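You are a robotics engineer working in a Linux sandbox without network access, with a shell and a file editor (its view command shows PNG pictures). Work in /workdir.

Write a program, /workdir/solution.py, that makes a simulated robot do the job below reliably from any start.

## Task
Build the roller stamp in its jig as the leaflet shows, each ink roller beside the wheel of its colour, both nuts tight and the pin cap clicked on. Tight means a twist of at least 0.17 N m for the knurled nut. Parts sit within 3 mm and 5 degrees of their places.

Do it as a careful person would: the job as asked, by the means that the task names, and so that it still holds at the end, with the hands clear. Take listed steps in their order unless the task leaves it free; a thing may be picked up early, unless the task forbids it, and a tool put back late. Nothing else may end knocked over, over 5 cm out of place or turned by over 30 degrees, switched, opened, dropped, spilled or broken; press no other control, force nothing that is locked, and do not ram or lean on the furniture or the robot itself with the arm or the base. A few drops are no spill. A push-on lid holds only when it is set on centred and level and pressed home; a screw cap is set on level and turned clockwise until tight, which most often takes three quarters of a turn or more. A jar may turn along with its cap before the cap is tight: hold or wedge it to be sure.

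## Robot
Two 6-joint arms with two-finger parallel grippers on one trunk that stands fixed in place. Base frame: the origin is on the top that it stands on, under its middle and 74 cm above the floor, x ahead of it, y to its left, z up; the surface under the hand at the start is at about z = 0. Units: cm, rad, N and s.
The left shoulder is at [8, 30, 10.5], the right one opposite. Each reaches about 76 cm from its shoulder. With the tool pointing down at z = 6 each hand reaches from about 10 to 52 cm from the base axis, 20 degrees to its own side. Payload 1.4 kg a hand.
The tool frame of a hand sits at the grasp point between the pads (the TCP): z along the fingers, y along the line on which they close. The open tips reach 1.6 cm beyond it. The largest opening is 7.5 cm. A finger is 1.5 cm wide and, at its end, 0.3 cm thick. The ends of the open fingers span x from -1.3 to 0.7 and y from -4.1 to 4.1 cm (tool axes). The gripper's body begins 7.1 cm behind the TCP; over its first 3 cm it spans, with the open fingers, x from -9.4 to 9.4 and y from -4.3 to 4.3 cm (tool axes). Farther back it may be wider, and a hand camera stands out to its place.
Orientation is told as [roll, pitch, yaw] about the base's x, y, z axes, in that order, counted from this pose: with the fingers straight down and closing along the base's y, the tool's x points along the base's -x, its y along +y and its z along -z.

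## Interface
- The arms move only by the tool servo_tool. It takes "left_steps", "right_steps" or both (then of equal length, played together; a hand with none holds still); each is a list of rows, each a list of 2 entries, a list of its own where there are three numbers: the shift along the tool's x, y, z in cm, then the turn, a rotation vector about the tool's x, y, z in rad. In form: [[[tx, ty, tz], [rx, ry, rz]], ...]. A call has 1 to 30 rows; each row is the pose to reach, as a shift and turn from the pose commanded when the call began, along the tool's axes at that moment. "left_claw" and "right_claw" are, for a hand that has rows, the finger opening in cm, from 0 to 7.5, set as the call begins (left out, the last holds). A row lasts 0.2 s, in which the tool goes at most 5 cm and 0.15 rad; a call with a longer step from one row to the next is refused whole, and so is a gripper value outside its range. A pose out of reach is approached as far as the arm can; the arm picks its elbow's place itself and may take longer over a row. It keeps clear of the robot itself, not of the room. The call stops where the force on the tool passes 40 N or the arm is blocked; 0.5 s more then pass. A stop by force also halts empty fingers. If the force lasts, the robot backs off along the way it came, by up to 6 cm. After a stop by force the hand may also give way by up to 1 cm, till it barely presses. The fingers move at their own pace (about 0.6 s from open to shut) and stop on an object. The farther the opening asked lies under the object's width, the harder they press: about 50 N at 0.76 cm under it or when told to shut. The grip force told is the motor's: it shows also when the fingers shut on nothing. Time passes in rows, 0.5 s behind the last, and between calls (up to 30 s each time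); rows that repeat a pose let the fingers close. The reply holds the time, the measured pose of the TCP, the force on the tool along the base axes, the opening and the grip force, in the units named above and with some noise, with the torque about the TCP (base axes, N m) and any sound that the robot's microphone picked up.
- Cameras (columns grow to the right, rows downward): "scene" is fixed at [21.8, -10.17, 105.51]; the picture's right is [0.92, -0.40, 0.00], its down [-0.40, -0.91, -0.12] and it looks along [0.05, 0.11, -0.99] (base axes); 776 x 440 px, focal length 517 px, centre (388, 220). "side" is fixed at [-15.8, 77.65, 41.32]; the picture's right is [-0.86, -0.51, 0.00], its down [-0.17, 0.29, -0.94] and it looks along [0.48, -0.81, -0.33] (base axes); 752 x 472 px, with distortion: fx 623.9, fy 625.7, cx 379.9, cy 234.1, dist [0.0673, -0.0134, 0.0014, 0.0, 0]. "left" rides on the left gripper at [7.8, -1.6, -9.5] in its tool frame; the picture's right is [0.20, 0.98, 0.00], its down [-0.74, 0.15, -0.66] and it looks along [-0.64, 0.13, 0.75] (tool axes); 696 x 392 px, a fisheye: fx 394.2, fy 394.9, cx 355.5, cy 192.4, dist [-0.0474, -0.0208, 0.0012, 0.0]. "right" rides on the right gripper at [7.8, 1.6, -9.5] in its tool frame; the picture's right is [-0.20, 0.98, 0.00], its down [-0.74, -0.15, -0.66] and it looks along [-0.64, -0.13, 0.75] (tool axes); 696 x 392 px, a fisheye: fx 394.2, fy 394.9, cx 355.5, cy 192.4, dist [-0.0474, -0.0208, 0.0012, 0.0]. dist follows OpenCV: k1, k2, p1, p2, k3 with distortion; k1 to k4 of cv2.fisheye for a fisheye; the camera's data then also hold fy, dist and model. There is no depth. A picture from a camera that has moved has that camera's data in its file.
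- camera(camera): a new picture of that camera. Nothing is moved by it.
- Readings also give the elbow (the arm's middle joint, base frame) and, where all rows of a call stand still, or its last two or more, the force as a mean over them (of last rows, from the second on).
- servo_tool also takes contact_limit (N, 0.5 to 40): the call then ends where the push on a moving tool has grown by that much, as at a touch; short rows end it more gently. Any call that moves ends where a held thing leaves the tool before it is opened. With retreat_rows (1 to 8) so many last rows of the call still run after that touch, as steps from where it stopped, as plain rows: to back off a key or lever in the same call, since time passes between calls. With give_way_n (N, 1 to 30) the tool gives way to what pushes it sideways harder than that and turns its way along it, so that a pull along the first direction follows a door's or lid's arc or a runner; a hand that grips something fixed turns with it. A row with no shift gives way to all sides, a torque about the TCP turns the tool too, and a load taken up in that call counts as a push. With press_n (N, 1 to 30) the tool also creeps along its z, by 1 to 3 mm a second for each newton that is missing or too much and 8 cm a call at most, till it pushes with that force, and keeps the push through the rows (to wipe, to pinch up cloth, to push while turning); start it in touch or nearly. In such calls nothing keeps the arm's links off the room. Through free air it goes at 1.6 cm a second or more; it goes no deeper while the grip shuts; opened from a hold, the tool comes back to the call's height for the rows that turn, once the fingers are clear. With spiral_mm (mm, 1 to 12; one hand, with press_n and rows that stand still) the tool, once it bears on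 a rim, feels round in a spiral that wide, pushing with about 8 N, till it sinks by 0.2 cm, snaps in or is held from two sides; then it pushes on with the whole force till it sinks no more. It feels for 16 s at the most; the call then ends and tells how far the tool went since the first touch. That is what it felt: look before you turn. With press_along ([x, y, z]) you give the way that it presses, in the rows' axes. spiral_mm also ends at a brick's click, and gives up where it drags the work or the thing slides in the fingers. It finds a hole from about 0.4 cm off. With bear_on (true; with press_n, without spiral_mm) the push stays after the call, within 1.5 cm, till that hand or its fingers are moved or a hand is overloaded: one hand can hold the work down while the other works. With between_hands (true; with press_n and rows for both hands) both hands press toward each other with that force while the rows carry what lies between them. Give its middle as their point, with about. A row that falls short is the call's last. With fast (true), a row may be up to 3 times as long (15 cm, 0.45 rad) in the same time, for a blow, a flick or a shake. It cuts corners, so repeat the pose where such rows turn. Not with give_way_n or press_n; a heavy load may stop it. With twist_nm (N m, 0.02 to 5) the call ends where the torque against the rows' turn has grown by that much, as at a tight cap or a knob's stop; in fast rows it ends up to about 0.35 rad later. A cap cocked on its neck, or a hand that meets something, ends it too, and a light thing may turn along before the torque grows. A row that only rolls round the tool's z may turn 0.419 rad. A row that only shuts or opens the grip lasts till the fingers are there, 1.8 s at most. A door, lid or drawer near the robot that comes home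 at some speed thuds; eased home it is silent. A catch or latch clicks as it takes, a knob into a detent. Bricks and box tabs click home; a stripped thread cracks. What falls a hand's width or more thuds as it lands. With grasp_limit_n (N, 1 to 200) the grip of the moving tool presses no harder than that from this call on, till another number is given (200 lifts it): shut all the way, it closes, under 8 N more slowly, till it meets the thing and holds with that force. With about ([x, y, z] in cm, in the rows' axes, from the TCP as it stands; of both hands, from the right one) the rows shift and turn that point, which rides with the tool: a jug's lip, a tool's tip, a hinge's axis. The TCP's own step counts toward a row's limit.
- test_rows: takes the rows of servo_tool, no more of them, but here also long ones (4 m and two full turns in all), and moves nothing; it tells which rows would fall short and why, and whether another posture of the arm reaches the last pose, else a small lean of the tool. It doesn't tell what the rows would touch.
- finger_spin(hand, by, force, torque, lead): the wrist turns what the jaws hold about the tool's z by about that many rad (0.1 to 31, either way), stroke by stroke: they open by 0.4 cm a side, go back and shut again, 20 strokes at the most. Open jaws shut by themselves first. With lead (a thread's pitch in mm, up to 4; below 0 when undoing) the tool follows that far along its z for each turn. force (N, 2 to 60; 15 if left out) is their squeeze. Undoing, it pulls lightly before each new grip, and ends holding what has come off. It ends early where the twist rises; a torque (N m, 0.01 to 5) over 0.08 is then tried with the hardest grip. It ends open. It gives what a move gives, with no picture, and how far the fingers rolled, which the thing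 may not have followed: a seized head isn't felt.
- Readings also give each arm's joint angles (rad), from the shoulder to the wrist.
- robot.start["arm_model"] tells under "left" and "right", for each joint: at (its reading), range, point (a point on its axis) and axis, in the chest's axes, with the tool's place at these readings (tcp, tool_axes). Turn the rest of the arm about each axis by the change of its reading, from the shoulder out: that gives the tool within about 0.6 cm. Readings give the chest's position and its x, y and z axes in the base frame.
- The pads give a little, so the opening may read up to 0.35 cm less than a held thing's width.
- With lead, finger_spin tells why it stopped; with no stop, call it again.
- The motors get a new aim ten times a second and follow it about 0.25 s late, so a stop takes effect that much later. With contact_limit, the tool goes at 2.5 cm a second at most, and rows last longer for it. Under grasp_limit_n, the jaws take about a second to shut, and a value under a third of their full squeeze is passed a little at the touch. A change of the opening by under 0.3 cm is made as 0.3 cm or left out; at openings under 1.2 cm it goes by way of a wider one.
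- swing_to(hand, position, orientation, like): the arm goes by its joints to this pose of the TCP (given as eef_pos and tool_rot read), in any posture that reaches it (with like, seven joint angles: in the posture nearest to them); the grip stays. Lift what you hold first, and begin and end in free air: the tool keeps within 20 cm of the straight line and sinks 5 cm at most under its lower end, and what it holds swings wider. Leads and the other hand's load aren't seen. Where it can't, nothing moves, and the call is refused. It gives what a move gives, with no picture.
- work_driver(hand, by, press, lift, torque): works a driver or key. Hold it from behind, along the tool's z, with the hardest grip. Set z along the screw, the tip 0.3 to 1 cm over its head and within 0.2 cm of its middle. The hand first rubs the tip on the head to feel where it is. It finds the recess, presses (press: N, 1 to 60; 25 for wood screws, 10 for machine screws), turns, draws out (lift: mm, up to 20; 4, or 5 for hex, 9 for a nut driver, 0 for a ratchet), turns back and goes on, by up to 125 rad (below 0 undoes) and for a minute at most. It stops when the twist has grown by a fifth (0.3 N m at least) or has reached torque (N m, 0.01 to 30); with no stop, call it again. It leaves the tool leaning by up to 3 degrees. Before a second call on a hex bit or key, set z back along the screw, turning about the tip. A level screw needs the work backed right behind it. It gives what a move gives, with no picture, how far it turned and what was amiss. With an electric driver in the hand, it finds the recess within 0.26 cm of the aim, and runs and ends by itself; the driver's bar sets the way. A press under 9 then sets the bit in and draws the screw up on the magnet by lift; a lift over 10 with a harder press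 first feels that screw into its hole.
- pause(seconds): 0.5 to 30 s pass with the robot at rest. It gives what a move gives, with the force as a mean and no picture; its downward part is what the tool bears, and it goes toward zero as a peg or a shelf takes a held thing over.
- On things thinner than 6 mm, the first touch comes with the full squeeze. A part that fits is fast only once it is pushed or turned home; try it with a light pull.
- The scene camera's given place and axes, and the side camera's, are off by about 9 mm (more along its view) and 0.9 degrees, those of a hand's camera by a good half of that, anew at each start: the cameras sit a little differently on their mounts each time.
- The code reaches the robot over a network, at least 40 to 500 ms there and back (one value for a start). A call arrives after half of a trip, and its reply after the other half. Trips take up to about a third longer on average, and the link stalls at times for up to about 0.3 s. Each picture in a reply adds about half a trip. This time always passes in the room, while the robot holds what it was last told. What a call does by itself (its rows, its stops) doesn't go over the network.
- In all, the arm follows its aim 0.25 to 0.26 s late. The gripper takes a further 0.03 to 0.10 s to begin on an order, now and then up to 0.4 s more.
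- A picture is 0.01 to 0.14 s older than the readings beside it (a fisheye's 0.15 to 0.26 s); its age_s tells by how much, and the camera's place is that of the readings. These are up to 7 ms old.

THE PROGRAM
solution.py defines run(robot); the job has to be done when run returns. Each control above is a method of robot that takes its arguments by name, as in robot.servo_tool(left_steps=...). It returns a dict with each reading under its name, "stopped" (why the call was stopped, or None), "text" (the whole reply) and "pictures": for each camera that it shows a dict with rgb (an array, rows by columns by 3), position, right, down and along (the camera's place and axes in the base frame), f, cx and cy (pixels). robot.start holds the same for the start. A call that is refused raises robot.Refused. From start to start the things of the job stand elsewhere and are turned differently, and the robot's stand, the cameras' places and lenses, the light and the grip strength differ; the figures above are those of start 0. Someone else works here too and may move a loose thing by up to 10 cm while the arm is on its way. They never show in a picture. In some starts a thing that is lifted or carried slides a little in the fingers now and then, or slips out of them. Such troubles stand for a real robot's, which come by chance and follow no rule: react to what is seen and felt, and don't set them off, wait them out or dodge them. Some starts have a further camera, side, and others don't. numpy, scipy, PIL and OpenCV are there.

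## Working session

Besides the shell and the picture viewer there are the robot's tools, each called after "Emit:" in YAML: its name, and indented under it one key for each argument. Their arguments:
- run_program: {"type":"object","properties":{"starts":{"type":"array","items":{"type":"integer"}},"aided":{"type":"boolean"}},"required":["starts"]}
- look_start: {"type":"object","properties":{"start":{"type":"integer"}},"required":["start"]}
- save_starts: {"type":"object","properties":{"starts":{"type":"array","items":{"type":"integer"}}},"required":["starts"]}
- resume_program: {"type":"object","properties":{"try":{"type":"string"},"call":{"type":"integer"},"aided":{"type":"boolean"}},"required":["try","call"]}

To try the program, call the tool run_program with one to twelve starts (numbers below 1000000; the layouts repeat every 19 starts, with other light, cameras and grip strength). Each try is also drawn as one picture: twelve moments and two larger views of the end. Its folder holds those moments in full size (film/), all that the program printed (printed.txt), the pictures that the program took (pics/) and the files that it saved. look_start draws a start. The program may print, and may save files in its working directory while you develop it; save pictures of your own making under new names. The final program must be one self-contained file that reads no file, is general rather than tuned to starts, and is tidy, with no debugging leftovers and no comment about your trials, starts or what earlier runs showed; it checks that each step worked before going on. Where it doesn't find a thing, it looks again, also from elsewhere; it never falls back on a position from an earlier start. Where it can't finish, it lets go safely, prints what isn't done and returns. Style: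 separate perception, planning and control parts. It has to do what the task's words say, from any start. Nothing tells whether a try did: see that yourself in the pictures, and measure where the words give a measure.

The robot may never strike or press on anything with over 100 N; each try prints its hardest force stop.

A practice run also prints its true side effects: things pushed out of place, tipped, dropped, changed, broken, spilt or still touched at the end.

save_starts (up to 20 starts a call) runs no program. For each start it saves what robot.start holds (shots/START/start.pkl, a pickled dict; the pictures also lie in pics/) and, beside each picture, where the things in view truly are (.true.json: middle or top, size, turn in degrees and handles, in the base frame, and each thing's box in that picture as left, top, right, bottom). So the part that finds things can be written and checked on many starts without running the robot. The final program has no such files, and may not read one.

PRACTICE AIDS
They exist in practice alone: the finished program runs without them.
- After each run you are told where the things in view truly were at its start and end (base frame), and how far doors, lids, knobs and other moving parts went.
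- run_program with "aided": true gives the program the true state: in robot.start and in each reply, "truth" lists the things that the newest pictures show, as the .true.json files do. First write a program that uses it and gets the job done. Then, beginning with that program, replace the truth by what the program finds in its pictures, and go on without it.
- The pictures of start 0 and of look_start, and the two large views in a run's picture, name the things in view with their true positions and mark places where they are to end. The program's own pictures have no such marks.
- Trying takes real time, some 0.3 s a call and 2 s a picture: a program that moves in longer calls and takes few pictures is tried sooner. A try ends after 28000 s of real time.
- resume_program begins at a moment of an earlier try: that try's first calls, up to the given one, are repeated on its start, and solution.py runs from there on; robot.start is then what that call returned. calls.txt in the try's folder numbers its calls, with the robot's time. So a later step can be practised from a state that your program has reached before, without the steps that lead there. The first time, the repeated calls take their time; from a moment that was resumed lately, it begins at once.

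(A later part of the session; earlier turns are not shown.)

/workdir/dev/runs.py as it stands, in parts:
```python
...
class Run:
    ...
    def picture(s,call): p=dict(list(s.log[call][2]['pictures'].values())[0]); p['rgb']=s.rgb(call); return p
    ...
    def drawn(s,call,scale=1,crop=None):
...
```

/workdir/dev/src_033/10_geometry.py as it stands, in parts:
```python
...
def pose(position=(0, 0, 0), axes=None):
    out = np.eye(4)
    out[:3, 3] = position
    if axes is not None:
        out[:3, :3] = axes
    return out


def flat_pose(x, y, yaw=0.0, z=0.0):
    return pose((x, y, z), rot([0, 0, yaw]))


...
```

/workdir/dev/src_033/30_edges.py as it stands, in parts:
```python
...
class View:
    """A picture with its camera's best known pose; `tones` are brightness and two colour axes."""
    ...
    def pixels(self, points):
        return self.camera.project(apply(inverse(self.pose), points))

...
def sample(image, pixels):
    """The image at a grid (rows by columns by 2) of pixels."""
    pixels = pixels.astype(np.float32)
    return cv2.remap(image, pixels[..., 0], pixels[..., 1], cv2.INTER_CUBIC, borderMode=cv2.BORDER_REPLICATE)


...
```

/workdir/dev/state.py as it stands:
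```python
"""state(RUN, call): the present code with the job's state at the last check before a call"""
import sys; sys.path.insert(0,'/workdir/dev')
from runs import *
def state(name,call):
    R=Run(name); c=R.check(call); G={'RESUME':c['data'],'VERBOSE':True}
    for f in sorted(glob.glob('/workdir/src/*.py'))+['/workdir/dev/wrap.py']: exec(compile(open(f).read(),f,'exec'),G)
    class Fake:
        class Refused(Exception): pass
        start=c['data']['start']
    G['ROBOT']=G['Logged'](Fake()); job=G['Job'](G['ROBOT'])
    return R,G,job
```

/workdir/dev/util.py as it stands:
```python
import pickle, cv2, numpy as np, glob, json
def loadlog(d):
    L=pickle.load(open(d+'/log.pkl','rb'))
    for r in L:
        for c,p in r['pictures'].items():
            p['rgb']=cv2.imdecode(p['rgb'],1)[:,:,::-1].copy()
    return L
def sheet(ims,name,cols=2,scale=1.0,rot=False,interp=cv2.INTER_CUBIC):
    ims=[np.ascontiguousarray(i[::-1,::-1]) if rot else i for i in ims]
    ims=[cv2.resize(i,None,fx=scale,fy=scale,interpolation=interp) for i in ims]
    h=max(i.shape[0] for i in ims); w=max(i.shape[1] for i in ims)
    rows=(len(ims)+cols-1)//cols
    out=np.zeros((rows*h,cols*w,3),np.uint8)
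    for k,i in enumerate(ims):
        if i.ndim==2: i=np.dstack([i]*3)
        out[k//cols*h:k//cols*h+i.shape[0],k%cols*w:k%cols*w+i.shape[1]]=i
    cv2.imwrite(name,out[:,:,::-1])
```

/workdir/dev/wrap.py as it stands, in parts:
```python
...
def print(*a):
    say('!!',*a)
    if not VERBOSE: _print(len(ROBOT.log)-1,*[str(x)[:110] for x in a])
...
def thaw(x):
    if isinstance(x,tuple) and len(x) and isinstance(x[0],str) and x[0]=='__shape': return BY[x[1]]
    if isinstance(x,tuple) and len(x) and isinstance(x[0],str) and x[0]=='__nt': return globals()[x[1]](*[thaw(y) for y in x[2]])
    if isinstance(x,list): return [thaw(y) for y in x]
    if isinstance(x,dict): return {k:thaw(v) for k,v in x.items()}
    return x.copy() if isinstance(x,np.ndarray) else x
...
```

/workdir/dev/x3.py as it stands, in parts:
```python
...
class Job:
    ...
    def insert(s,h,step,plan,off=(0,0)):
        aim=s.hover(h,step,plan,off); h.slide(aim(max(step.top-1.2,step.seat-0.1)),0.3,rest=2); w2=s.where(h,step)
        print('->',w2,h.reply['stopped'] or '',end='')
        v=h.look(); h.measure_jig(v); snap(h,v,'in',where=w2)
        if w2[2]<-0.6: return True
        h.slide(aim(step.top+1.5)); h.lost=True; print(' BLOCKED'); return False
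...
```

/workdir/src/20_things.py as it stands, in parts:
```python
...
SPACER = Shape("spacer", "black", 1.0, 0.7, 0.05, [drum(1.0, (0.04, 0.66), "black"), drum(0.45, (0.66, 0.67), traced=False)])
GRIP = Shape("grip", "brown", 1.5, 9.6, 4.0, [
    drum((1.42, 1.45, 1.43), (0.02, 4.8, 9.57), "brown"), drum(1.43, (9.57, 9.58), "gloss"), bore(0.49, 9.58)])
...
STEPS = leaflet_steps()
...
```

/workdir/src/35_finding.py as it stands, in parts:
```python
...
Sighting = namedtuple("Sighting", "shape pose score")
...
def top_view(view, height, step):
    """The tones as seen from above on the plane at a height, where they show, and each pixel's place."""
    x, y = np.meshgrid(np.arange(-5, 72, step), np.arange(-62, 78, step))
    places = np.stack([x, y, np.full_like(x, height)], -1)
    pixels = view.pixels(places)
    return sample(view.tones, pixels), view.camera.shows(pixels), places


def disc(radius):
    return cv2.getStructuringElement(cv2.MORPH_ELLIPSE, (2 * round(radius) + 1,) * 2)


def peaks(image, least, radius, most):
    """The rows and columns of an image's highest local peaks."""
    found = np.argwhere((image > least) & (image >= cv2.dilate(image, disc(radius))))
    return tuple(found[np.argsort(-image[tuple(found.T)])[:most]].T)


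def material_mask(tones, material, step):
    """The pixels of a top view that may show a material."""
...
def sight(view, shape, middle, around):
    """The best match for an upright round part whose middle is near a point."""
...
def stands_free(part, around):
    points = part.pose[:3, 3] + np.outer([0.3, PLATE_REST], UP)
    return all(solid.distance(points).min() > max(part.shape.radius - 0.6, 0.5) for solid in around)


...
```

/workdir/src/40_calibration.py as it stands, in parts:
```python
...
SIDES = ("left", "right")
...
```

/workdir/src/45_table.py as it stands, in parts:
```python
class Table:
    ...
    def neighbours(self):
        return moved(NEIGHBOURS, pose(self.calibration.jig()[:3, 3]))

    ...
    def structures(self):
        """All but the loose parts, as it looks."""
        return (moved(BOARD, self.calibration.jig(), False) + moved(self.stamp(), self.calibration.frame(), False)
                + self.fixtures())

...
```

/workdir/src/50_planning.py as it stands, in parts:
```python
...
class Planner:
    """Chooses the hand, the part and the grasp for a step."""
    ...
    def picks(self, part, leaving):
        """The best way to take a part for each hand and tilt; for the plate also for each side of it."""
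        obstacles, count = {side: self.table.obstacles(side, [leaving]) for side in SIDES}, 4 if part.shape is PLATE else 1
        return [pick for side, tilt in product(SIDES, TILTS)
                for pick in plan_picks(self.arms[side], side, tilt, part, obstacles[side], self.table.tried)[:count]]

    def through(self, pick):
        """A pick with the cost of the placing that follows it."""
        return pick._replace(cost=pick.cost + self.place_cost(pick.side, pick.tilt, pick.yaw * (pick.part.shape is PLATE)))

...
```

```bash
cd /workdir; grep -v "slide\|held shift" runs/034_start16/lines.txt | grep "==\|grip" | cut -c1-170 | head -60; python - <<'E'
import sys; sys.path.insert(0,'/workdir/dev')
from runs import *
from util import sheet
R=Run('034_start16'); cs=[c for c in R.files if R.log[c][1]['camera']=='scene']; c=[k for k in cs if k>820][0]
R2=Run('034_start18'); c2=[k for k in R2.files if R2.log[k][1]['camera']=='scene' and k>230][0]
sheet([R.drawn(c),R2.drawn(c2)]+[R.drawn(k) for k in R.files if 838<k<851],'/tmp/a.png',2)
E
```

```text
   0     0 == 0 finding the jig
  33    82 == 1 mounting the red wheel
  82   184 == 2 mounting the spacer
 137   293 == 3 mounting the yellow wheel
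 192   397 == 4 mounting the spacer
 246   506 == 5 mounting the green wheel
 299   606 == 6 mounting the spacer
 351   708 == 7 mounting the blue wheel
 408   808 == 8 mounting the spacer
 485   936 == 9 mounting the purple wheel
 542  1036 == 10 mounting the red roller
 597  1137 == 11 mounting the yellow roller
 623  1186     near nut(44.2,-14.4)96 yellow r(36.1,-18.4)95 green ro(38.2,-13.4)95 nut(40.3,-4.8)93 grip(32.4,-33.9)84
 650  1234 == 12 mounting the green roller
 668  1266     near purple r(22.4,-2.3)94 blue rol(10.9,-3.3)94 green ro(38.0,-12.9)93 nut(39.8,-4.4)91 grip(41.0,13.2)63
 676  1284     near nut(44.2,-14.4)96 green ro(38.3,-13.4)95 nut(40.3,-4.8)92 grip(32.2,-33.8)84 nut(37.4,-38.5)65
 712  1342 == 13 mounting the blue roller
 730  1374     near blue rol(11.0,-3.3)94 purple r(22.5,-2.4)93 nut(40.1,-4.6)92 grip(41.1,13.3)65
 738  1391     near nut(44.1,-14.4)96 nut(40.2,-4.8)92 grip(32.0,-33.7)84 nut(37.3,-38.4)66 nut(23.9,-54.3)53
 771  1450 == 14 mounting the purple roller
 797  1498     near nut(44.0,-14.5)96 nut(40.2,-4.9)93 grip(32.4,-33.8)84 pin cap(35.4,-7.9)64 nut(37.3,-38.5)63
 825  1549 == 15 mounting the grip
 851  1597     near nut(44.1,-14.5)95 nut(40.2,-5.0)93 grip(32.2,-33.9)84 pin cap(32.7,-8.0)67 pin cap(35.4,-7.9)65
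 851  1597 !! mounting the grip: no grip can be taken to its rod
 853  1602 == 15 mounting the grip
 877  1645     near nut(44.1,-14.4)95 nut(40.2,-4.8)92 grip(32.2,-33.8)84 nut(37.4,-38.5)64 nut(23.9,-54.5)54
 877  1645 !! mounting the grip: no grip can be taken to its rod
 879  1651 == 15 mounting the grip
 903  1693     near nut(44.1,-14.4)96 nut(40.2,-4.8)93 grip(32.2,-33.9)85 nut(37.3,-38.5)66 nut(23.8,-54.3)52
 903  1693 !! mounting the grip: no grip can be taken to its rod
 905  1699 == 15 mounting the grip
 929  1741     near nut(44.2,-14.4)96 nut(40.3,-4.8)93 grip(32.4,-33.9)85 nut(37.4,-38.4)67 nut(42.6,-44.2)54
 929  1741 !! mounting the grip: no grip can be taken to its rod
 931  1747 == 15 mounting the grip
 955  1789     near nut(44.1,-14.5)96 nut(40.2,-4.9)92 grip(32.2,-33.9)84 nut(37.3,-38.5)64 nut(23.9,-54.5)53
 955  1789 !! mounting the grip: no grip can be taken to its rod
 957  1794 == 15 mounting the grip
 973  1820     near nut(39.8,-4.5)89 pin cap(34.5,14.2)65 grip(41.0,13.2)64
 981  1837     near nut(44.2,-14.4)96 nut(40.3,-4.8)93 grip(32.4,-33.9)84 nut(37.4,-38.5)63 nut(24.0,-54.4)52
 981  1837 !! mounting the grip: no grip can be taken to its rod
 983  1843 == 15 mounting the grip
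1007  1884     near nut(44.2,-14.5)96 nut(40.3,-4.9)92 grip(32.3,-33.9)84 pin cap(32.7,-8.0)67 pin cap(35.2,-8.0)66
1007  1884 !! mounting the grip: no grip can be taken to its rod
1009  1890 == 15 mounting the grip
1033  1932     near nut(44.1,-14.5)96 nut(40.2,-4.9)93 grip(32.4,-33.8)84 pin cap(32.6,-8.0)67 pin cap(35.2,-8.0)65
1033  1932 !! mounting the grip: no grip can be taken to its rod
1035  1938 == 15 mounting the grip
1059  1980     near nut(44.2,-14.5)96 nut(40.2,-4.9)93 grip(32.3,-33.9)84 nut(37.4,-38.5)62 nut(42.4,-44.3)53
1059  1980 !! mounting the grip: no grip can be taken to its rod
1061  1985 == 15 mounting the grip
1085  2026     near nut(44.2,-14.5)96 nut(40.4,-4.9)93 grip(32.2,-33.9)83 nut(37.3,-38.5)64 nut(23.9,-54.5)52
1085  2026 !! mounting the grip: no grip can be taken to its rod
1087  2032 !! Not done: mounting the grip, mounting the side plate, mounting the nut, tightening the nut, mounting the nut, tightening the nut, mounting the pin cap, clic
```

View /tmp/a.png

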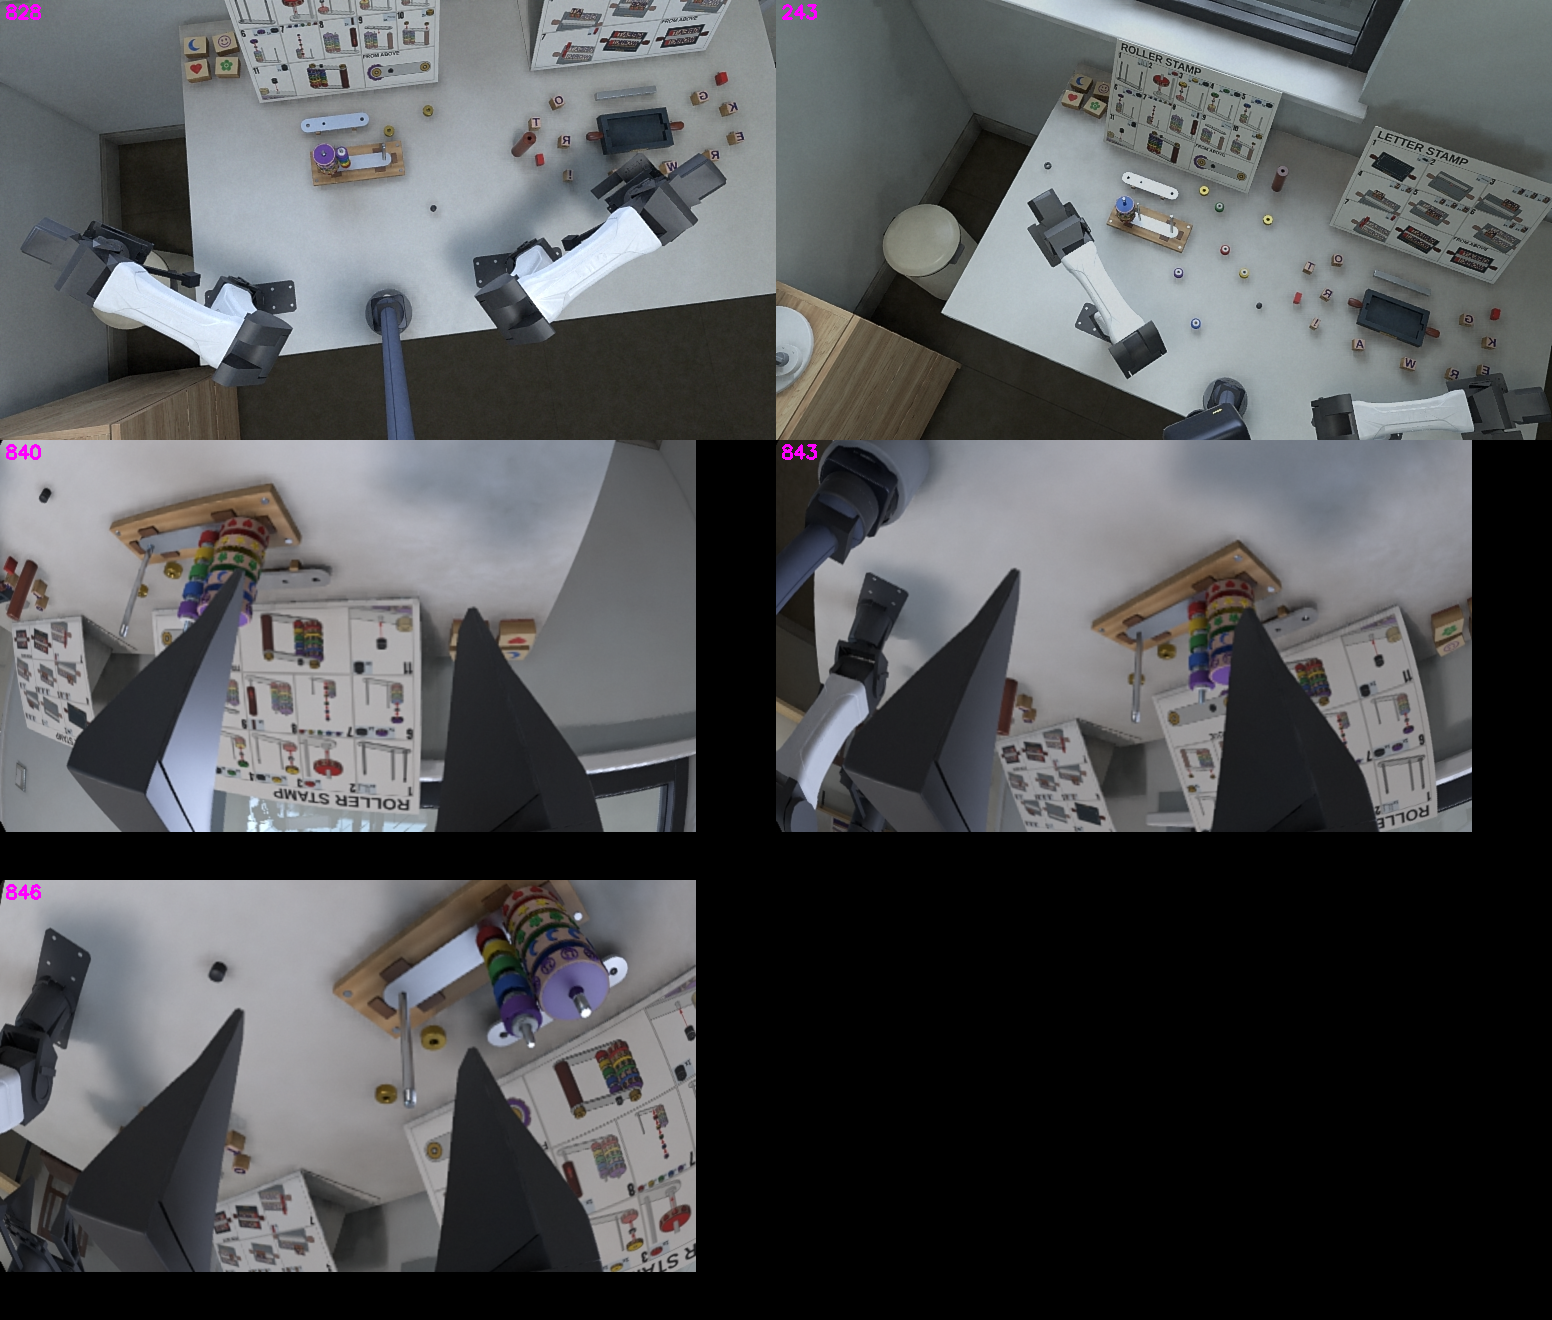

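```bash
cd /workdir; cat > /tmp/t.py <<'E'
import sys,time; sys.path.insert(0,'/workdir/dev')
from state import *
R,G,job=state('034_start16',826); globals().update({k:v for k,v in G.items() if k not in('print',)})
T=job.table
v=View(R.picture(828)); v.pose=job.scene_pose
around=T.structures()+[s for side in SIDES for s in T.parked[side]]
print('grip',sight(v,GRIP,np.array([32.3,-33.9,4.8]),around)[1:], stands_free(Sighting(GRIP,flat_pose(32.3,-33.9),1),around), stands_free(Sighting(GRIP,flat_pose(32.3,-33.9),1),T.neighbours()))
step=0.2; shape=GRIP
tops = {height: top_view(v, height, step) for height in (0.9, 4.5, 7.5)}
patch = np.mean([material_mask(tones, shape.material, step) & shown for height, (tones, shown, _) in tops.items() if height < max(shape.height, 1)], axis=0)
core, halo = (cv2.filter2D(patch, -1, kernel / kernel.sum()) for kernel in (disc(shape.radius / step), disc((shape.radius + 1) / step)))
places = tops[0.9][2][peaks(cv2.GaussianBlur(core - halo, (0, 0), 0.3 / step), 0.1, shape.radius / step, 100)]
print(places[:,:2].T); print(sample(v.tones,v.pixels(np.array([[[32.3,-33.9,z] for z in range(1,9)]]))))
R,G,job=state('034_start18',244); globals().update({k:v for k,v in G.items() if k not in('print',)})
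T=job.table; print(job.index,[(p.shape.name,p.pose[:2,3].round(1),round(p.score,2)) for p in T.loose if p.shape is SPACER])
for n in R.notes:
    if n['tag']=='survey' and n['call']<260:
        s=[(round(p.pose[0,3],1),round(p.pose[1,3],1),round(p.score,2)) for p in thaw(n['seen']) if p.shape is SPACER]
        if s: print(n['call'],R.log[n['call']][1].get('camera'),[tuple(map(float,x)) for x in s])
P=Planner(T,STEPS[7]); part=Sighting(SPACER,flat_pose(39.7,65.3),.9)
for p in P.picks(part,part): print(p[:5],P.through(p).cost)
E
time python /tmp/t.py; awk '$1>=240 && $1<=252' runs/034_start18/lines.txt | cut -c1-200
```

```text
grip (array([[  1.  ,   0.  ,   0.  ,  32.85],
       [  0.  ,   1.  ,   0.  , -33.68],
       [  0.  ,   0.  ,   1.  ,   0.  ],
       [  0.  ,   0.  ,   0.  ,   1.  ]]), 0.6085120238349536) True True
[[ 33.2  53.2  29.   32.8  62.6  63.2  58.4]
 [-34.4   3.6 -37.  -50.    0.4  29.2  35.8]]
[[[-0.75  0.29  0.08]
  [-0.77  0.31  0.07]
  [-0.72  0.3   0.07]
  [-0.71  0.3   0.08]
  [-0.75  0.31  0.1 ]
  [-0.7   0.3   0.11]
  [-0.73  0.41  0.11]
  [-0.81  0.48  0.12]]]
8 [('spacer', array([39.4, 65.2]), 0.85)]
5 scene [(45.8, 21.1, 0.91), (20.5, 21.2, 0.91)]
24 None [(43.5, 22.8, 0.91), (18.5, 22.4, 0.91)]
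25 scene [(43.5, 22.8, 0.91), (18.5, 22.4, 0.9)]
28 left [(13.0, 58.8, 0.94), (43.1, 23.0, 0.89)]
31 scene [(43.5, 22.8, 0.91), (18.5, 22.4, 0.9)]
34 left [(12.9, 59.5, 0.93)]
59 scene [(43.5, 22.8, 0.91), (18.5, 22.4, 0.9)]
62 left [(43.3, 22.7, 0.91)]
89 scene [(18.5, 22.4, 0.9), (13.2, 58.4, 0.9)]
121 scene [(18.5, 22.4, 0.91), (13.2, 58.4, 0.9)]
124 left [(18.3, 22.3, 0.93)]
154 scene [(13.2, 58.4, 0.9)]
157 left [(13.1, 58.7, 0.93), (39.4, 65.2, 0.93)]
183 scene [(13.2, 58.4, 0.91)]
186 left [(13.1, 58.8, 0.89)]
214 left [(39.4, 65.2, 0.85)]
246 left [(39.0, 64.7, 0.85)]
252 left [(39.0, 64.6, 0.85)]
258 left [(39.0, 64.7, 0.85)]
(np.float64(0.3809564264499204), 'left', 0.0, np.float64(-1.2217304763960306), 3.6) 1.2863202986092899
(np.float64(0.2723319719606655), 'left', 0.2, np.float64(0.8726646259971647), 3.6) 1.577455460077474
(np.float64(0.07729459257145943), 'left', 0.32, np.float64(0.8726646259971647), 3.6) 1.831493679206562
(np.float64(0.06896150549260492), 'left', 0.45, np.float64(0.8726646259971647), 3.6) 2.3297298829053457
(np.float64(0.06597027786758843), 'left', 0.6, np.float64(0.8726646259971647), 3.6) 2.929138686383011
(np.float64(0.1173805409543503), 'left', -0.25, np.float64(2.7925268031909267), 3.6) 4.668338887943701
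(np.float64(0.09919252292464031), 'left', -0.45, np.float64(2.7925268031909267), 3.6) 5.409386685028765
(np.float64(0.09167163481328006), 'left', -0.6, np.float64(2.7925268031909267), 3.6) 5.987394512640374
 240   464     presence 0.49
 240   464 == 8 mounting the spacer
 246   476     near green ro(44.7,17.7)95 nut(46.1,5.0)94 red roll(34.3,12.3)92 nut(47.7,23.1)89 spacer(39.0,64.7)85
 246   476 !! mounting the spacer: no spacer can be taken to its rod
 248   483 == 8 mounting the spacer
 252   490     near green ro(44.7,17.7)95 nut(46.3,4.8)94 red roll(34.3,12.3)93 nut(47.9,23.0)89 spacer(39.0,64.6)85
 252   490 !! mounting the spacer: no spacer can be taken to its rod
real	0m1.521s
user	0m1.845s
sys	0m0.117s
```

```bash
cd /workdir; wc -l src/*.py; cat src/45_table.py
```

```text
    14 src/00_header.py
   187 src/10_geometry.py
    74 src/15_solids.py
   190 src/20_things.py
   179 src/30_edges.py
   237 src/35_finding.py
   146 src/40_calibration.py
    82 src/45_table.py
   283 src/50_planning.py
   104 src/60_control.py
   360 src/65_hand.py
   159 src/70_job.py
  2015 total
class Table:
    """What is known to stand where: the jig with the steps built so far, the leaflet, the loose parts."""

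    def __init__(self, calibration):
        self.calibration = calibration
        self.parked = {side: arm_solids(calibration.nominal[side], PARKED) for side in SIDES}
        self.leaflet = self.bars = None
        self.loose, self.built, self.doubted, self.tried = [], [], [], []
        self.taken = 0

    def stamp(self, without=None):
        """The frame and what is built on it, in its own axes."""
        return FRAME + [solid for step in self.built if step is not without
                        for solid in moved(step.shape.mounted, pose((0, step.y, step.seat)))]

    def fixtures(self):
        placed = ((LEAFLET, self.leaflet), (BARS, self.bars))
        return STAND + [solid for solids, frame in placed if frame is not None for solid in moved(solids, frame)]

    def neighbours(self):
        return moved(NEIGHBOURS, pose(self.calibration.jig()[:3, 3]))

    def hulls(self, without=()):
        """Hulls of the sightings that are sure, and of the best others as far as such parts are left."""
        left, hulls = Counter(step.shape for step in STEPS[self.taken:]), []
        left.subtract(part.shape for part in without)
        for part in sorted(self.loose, key=self.credit, reverse=True):
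            if all(part is not other for other in without) and (left[part.shape] > 0 or self.credit(part) > 0.9):
                hulls.append(part.shape.hull.moved(part.pose))
                left[part.shape] -= 1
        return hulls

    def structures(self):
        """All but the loose parts, as it looks."""
        return (moved(BOARD, self.calibration.jig(), False) + moved(self.stamp(), self.calibration.frame(), False)
                + self.fixtures())

    def obstacles(self, side=None, without=()):
        """What one hand, or both, have to keep clear of."""
        built = [step.shape.hull.moved(pose((0, step.y, step.seat))) for step in self.built]
        arms = [solid for other in SIDES if other != side for solid in self.parked[other]]
        return (moved(BOARD + FRAME + built, self.calibration.frame()) + self.fixtures() + self.neighbours()
                + self.hulls(without) + GUARDS + arms)

    def parts(self, shape):
        return [part for part in self.loose if part.shape is shape]

    def needed(self):
        return list(dict.fromkeys(step.shape for step in STEPS[len(self.built):]))

    def lacks(self, shapes):
        """Whether one of these shapes is still needed and not surely known to lie about."""
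        return any(all(self.credit(part) < 0.7 for part in self.parts(shape)) for shape in shapes if shape in self.needed())

    def credit(self, part):
        """A sighting's score, less for each time that a closer look there came to nothing."""
        return part.score - 0.15 * sum(other.shape is part.shape and apart(other.pose, part.pose) < 2 for other in self.doubted)

    def replace(self, part, *others):
        self.loose = [other for other in self.loose if other is not part] + list(others)

    def survey(self, view, robot_solids):
        """Takes in the loose parts that a picture shows and returns them; those that it lacks lose credit."""
        self.taken = len(self.built)
        shapes = self.needed()
        seen = find_plate(view, self.structures() + robot_solids)[:1] if PLATE in shapes else []
        if seen and self.bars is None:
            self.bars = flat_pose(*seen[0].pose[:2, 3], heading(seen[0].pose))
        if seen and apart(seen[0].pose, self.bars) > 2.5:
            seen = [seen[0]._replace(pose=shifted(seen[0].pose, -UP * PLATE_REST))]
        around = self.structures() + robot_solids
        plates = [solid for part in seen or self.parts(PLATE) for solid in moved(PLATE.solids, part.pose)]
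        seen += [part._replace(score=part.score - 0.15 * (not stands_free(part, self.neighbours())))
                 for part in find_round_parts(view, [shape for shape in shapes if shape is not PLATE], around + plates)]
        tops = np.array([part.pose[:3, 3] + UP * part.shape.height for part in self.loose]).reshape(-1, 3)
        earlier = [part._replace(score=part.score * (0.6 if shown else 0.98))
                   for part, shown in zip(self.loose, in_sight(view, tops, around)) if part.shape in shapes]
        before = [[part for part in self.parts(new.shape) if rivals(part, new)] for new in seen]
        seen = [new._replace(score=max([new.score] + [0.98 * part.score for part in same])) for new, same in zip(seen, before)]
        earlier = [part for part in earlier if not any(rivals(part, new) for new in seen if new.shape is part.shape)]
        self.loose = [part for part in distinct(seen + earlier) if part.score > 0.35]
        return [part for part in self.loose if any(part is new for new in seen)]
```

```bash
cd /workdir; cat src/70_job.py
```

```text
# ======================================================================================
# The job
# ======================================================================================

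class Job:
    """Goes through the leaflet's steps; after a mishap it withdraws, looks again and tries anew."""

    TRIES = 10

    def __init__(self, robot):
        self.robot = robot
        self.calibration = Calibration(robot.start)
        self.table = Table(self.calibration)
        self.hands = {side: Hand(robot, side, self.table) for side in SIDES}
        self.scene_pose = None
        self.unsure = False

    def use(self, side=None):
        """Parks the other hand, or both."""
        for hand in self.hands.values():
            if hand.side != side:
                hand.park()
        return self.hands.get(side)

    def arm_solids(self):
        return [solid for hand in self.hands.values() for solid in arm_solids(hand.kinematics, hand.joints)]

    def scene_view(self):
        self.use()
        view = View(self.robot.camera(camera="scene")["pictures"]["scene"])
        view.pose = view.pose if self.scene_pose is None else self.scene_pose
        return view

    def hand_views(self, plan):
        """Each hand with its pictures from the tool poses that plan(hand) gives."""
        for hand in self.hands.values():
            for tool in plan(hand):
                self.use(hand.side).land(tool, 7.5)
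                yield hand, hand.look()

    def lookouts(self):
        return self.hand_views(lambda hand: plan_lookouts(hand.kinematics, hand.side, self.table.obstacles(hand.side)))

    def jig_views(self):
        return self.hand_views(lambda hand: plan_jig_views(hand.kinematics, hand.side, self.calibration.jig(),
                                                           self.table.obstacles(hand.side)))

    def get_bearings(self):
        """Finds the jig, and measures the hands and all cameras against it."""
        for hand in self.hands.values():
            hand.fold()
        scene = self.scene_view()
        views = chain([scene], (view for _, view in self.lookouts()))
        rough = next((jig for jig in map(find_jig, views) if jig is not None), None)
        if rough is None:
            raise Mishap("the jig is nowhere to be seen")
        self.calibration.expect_jig(rough)
        self.map_table(scene)
        measured = 0
        for hand, view in self.jig_views():
            measured += hand.measure_jig(view)
            if measured == 2:
                self.calibration.orient_jig(view, hand.beside_jig(view))
        if measured < 2:
            raise Mishap("the jig can't be measured")
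        self.scene_pose = scene.pose = fit_camera(scene, moved(BOARD + FRAME, self.calibration.frame()))
        self.use()
        self.map_table(scene)

    def map_table(self, scene):
        self.table.leaflet, self.table.bars, self.table.loose = find_leaflet(scene, self.calibration.jig()), None, []
        self.table.survey(scene, self.arm_solids())

    def look_for(self, shape):
        """Looks over the table, also with the hands while a part is missing; returns the scene picture.
        The tall grip is always looked for, as it may stand in the arms' way."""
        scene, arms, shapes = self.scene_view(), self.arm_solids(), (shape, GRIP)
        self.table.survey(scene, arms)
        if self.table.lacks(shapes):
            for hand, view in self.lookouts():
                self.table.survey(view, hand.own_solids(view))
                if not self.table.lacks(shapes):
                    break
            self.table.survey(scene, arms)
        return scene

    def is_mounted(self, step):
        for hand, view in self.jig_views():
            hand.measure_jig(view)
            verdict = hand.judge(view, step)
            if verdict is not None:
                return verdict
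        return None

    def fetch(self, step):
        """The hand that has taken the step's part, in a grasp with which it can mount it."""
        for _ in range(3):
            scene = self.look_for(step.shape)
            pick, way = Planner(self.table, step).choose(plan_spots(self.table, scene, step.shape))
            if pick is None:
                break
            hand = self.use(pick.side)
            hand.take(pick)
            if way is None:
                return hand
            hand.set_down(way)
        raise Mishap(f"no {step.shape.name} can be taken to its rod")

    def mount(self, step):
        if not (self.unsure and self.is_mounted(step)):
            self.unsure = False
            hand = self.fetch(step)
            self.unsure = True
            if not hand.mount(step) and self.is_mounted(step) is False:
                raise Mishap(f"the {step.shape.name} is not in its place")
        self.unsure = False
        self.table.built.append(step)

    def tighten(self, step):
        side, tilt = Planner(self.table, step).regrasp()
        self.use(side).tighten(step, tilt)

    def click(self, step):
        side, tilt = Planner(self.table, step).regrasp()
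        self.use(side).click(step, tilt)

    def tasks(self):
        """What there is to do, each with its name."""
        tasks = [("finding the jig", self.get_bearings)]
        for step in STEPS:
            tasks.append((f"mounting the {step.shape.name}", partial(self.mount, step)))
            if step.shape is NUT:
                tasks.append(("tightening the nut", partial(self.tighten, step)))
        return tasks + [("clicking on the pin cap", partial(self.click, STEPS[-1]))]

    def withdraw(self):
        """Whether both hands got clear and empty."""
        return all([self.attempt(f"withdrawing the {hand.side} hand", hand.withdraw, lambda: True) for hand in self.hands.values()])

    def attempt(self, name, task, recover):
        """Whether a task gets done, with a recovery after each mishap."""
        for _ in range(self.TRIES):
            try:
                task()
                return True
            except Mishap as mishap:
                print(f"{name}: {mishap}")
                if not recover():
                    break
        return False


def run(robot):
    job = Job(robot)
    tasks = job.tasks()
    while tasks and job.attempt(*tasks[0], job.withdraw):
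        del tasks[0]
    job.withdraw()
    print("Not done: " + ", ".join(name for name, _ in tasks) if tasks else "The stamp is built.")
```

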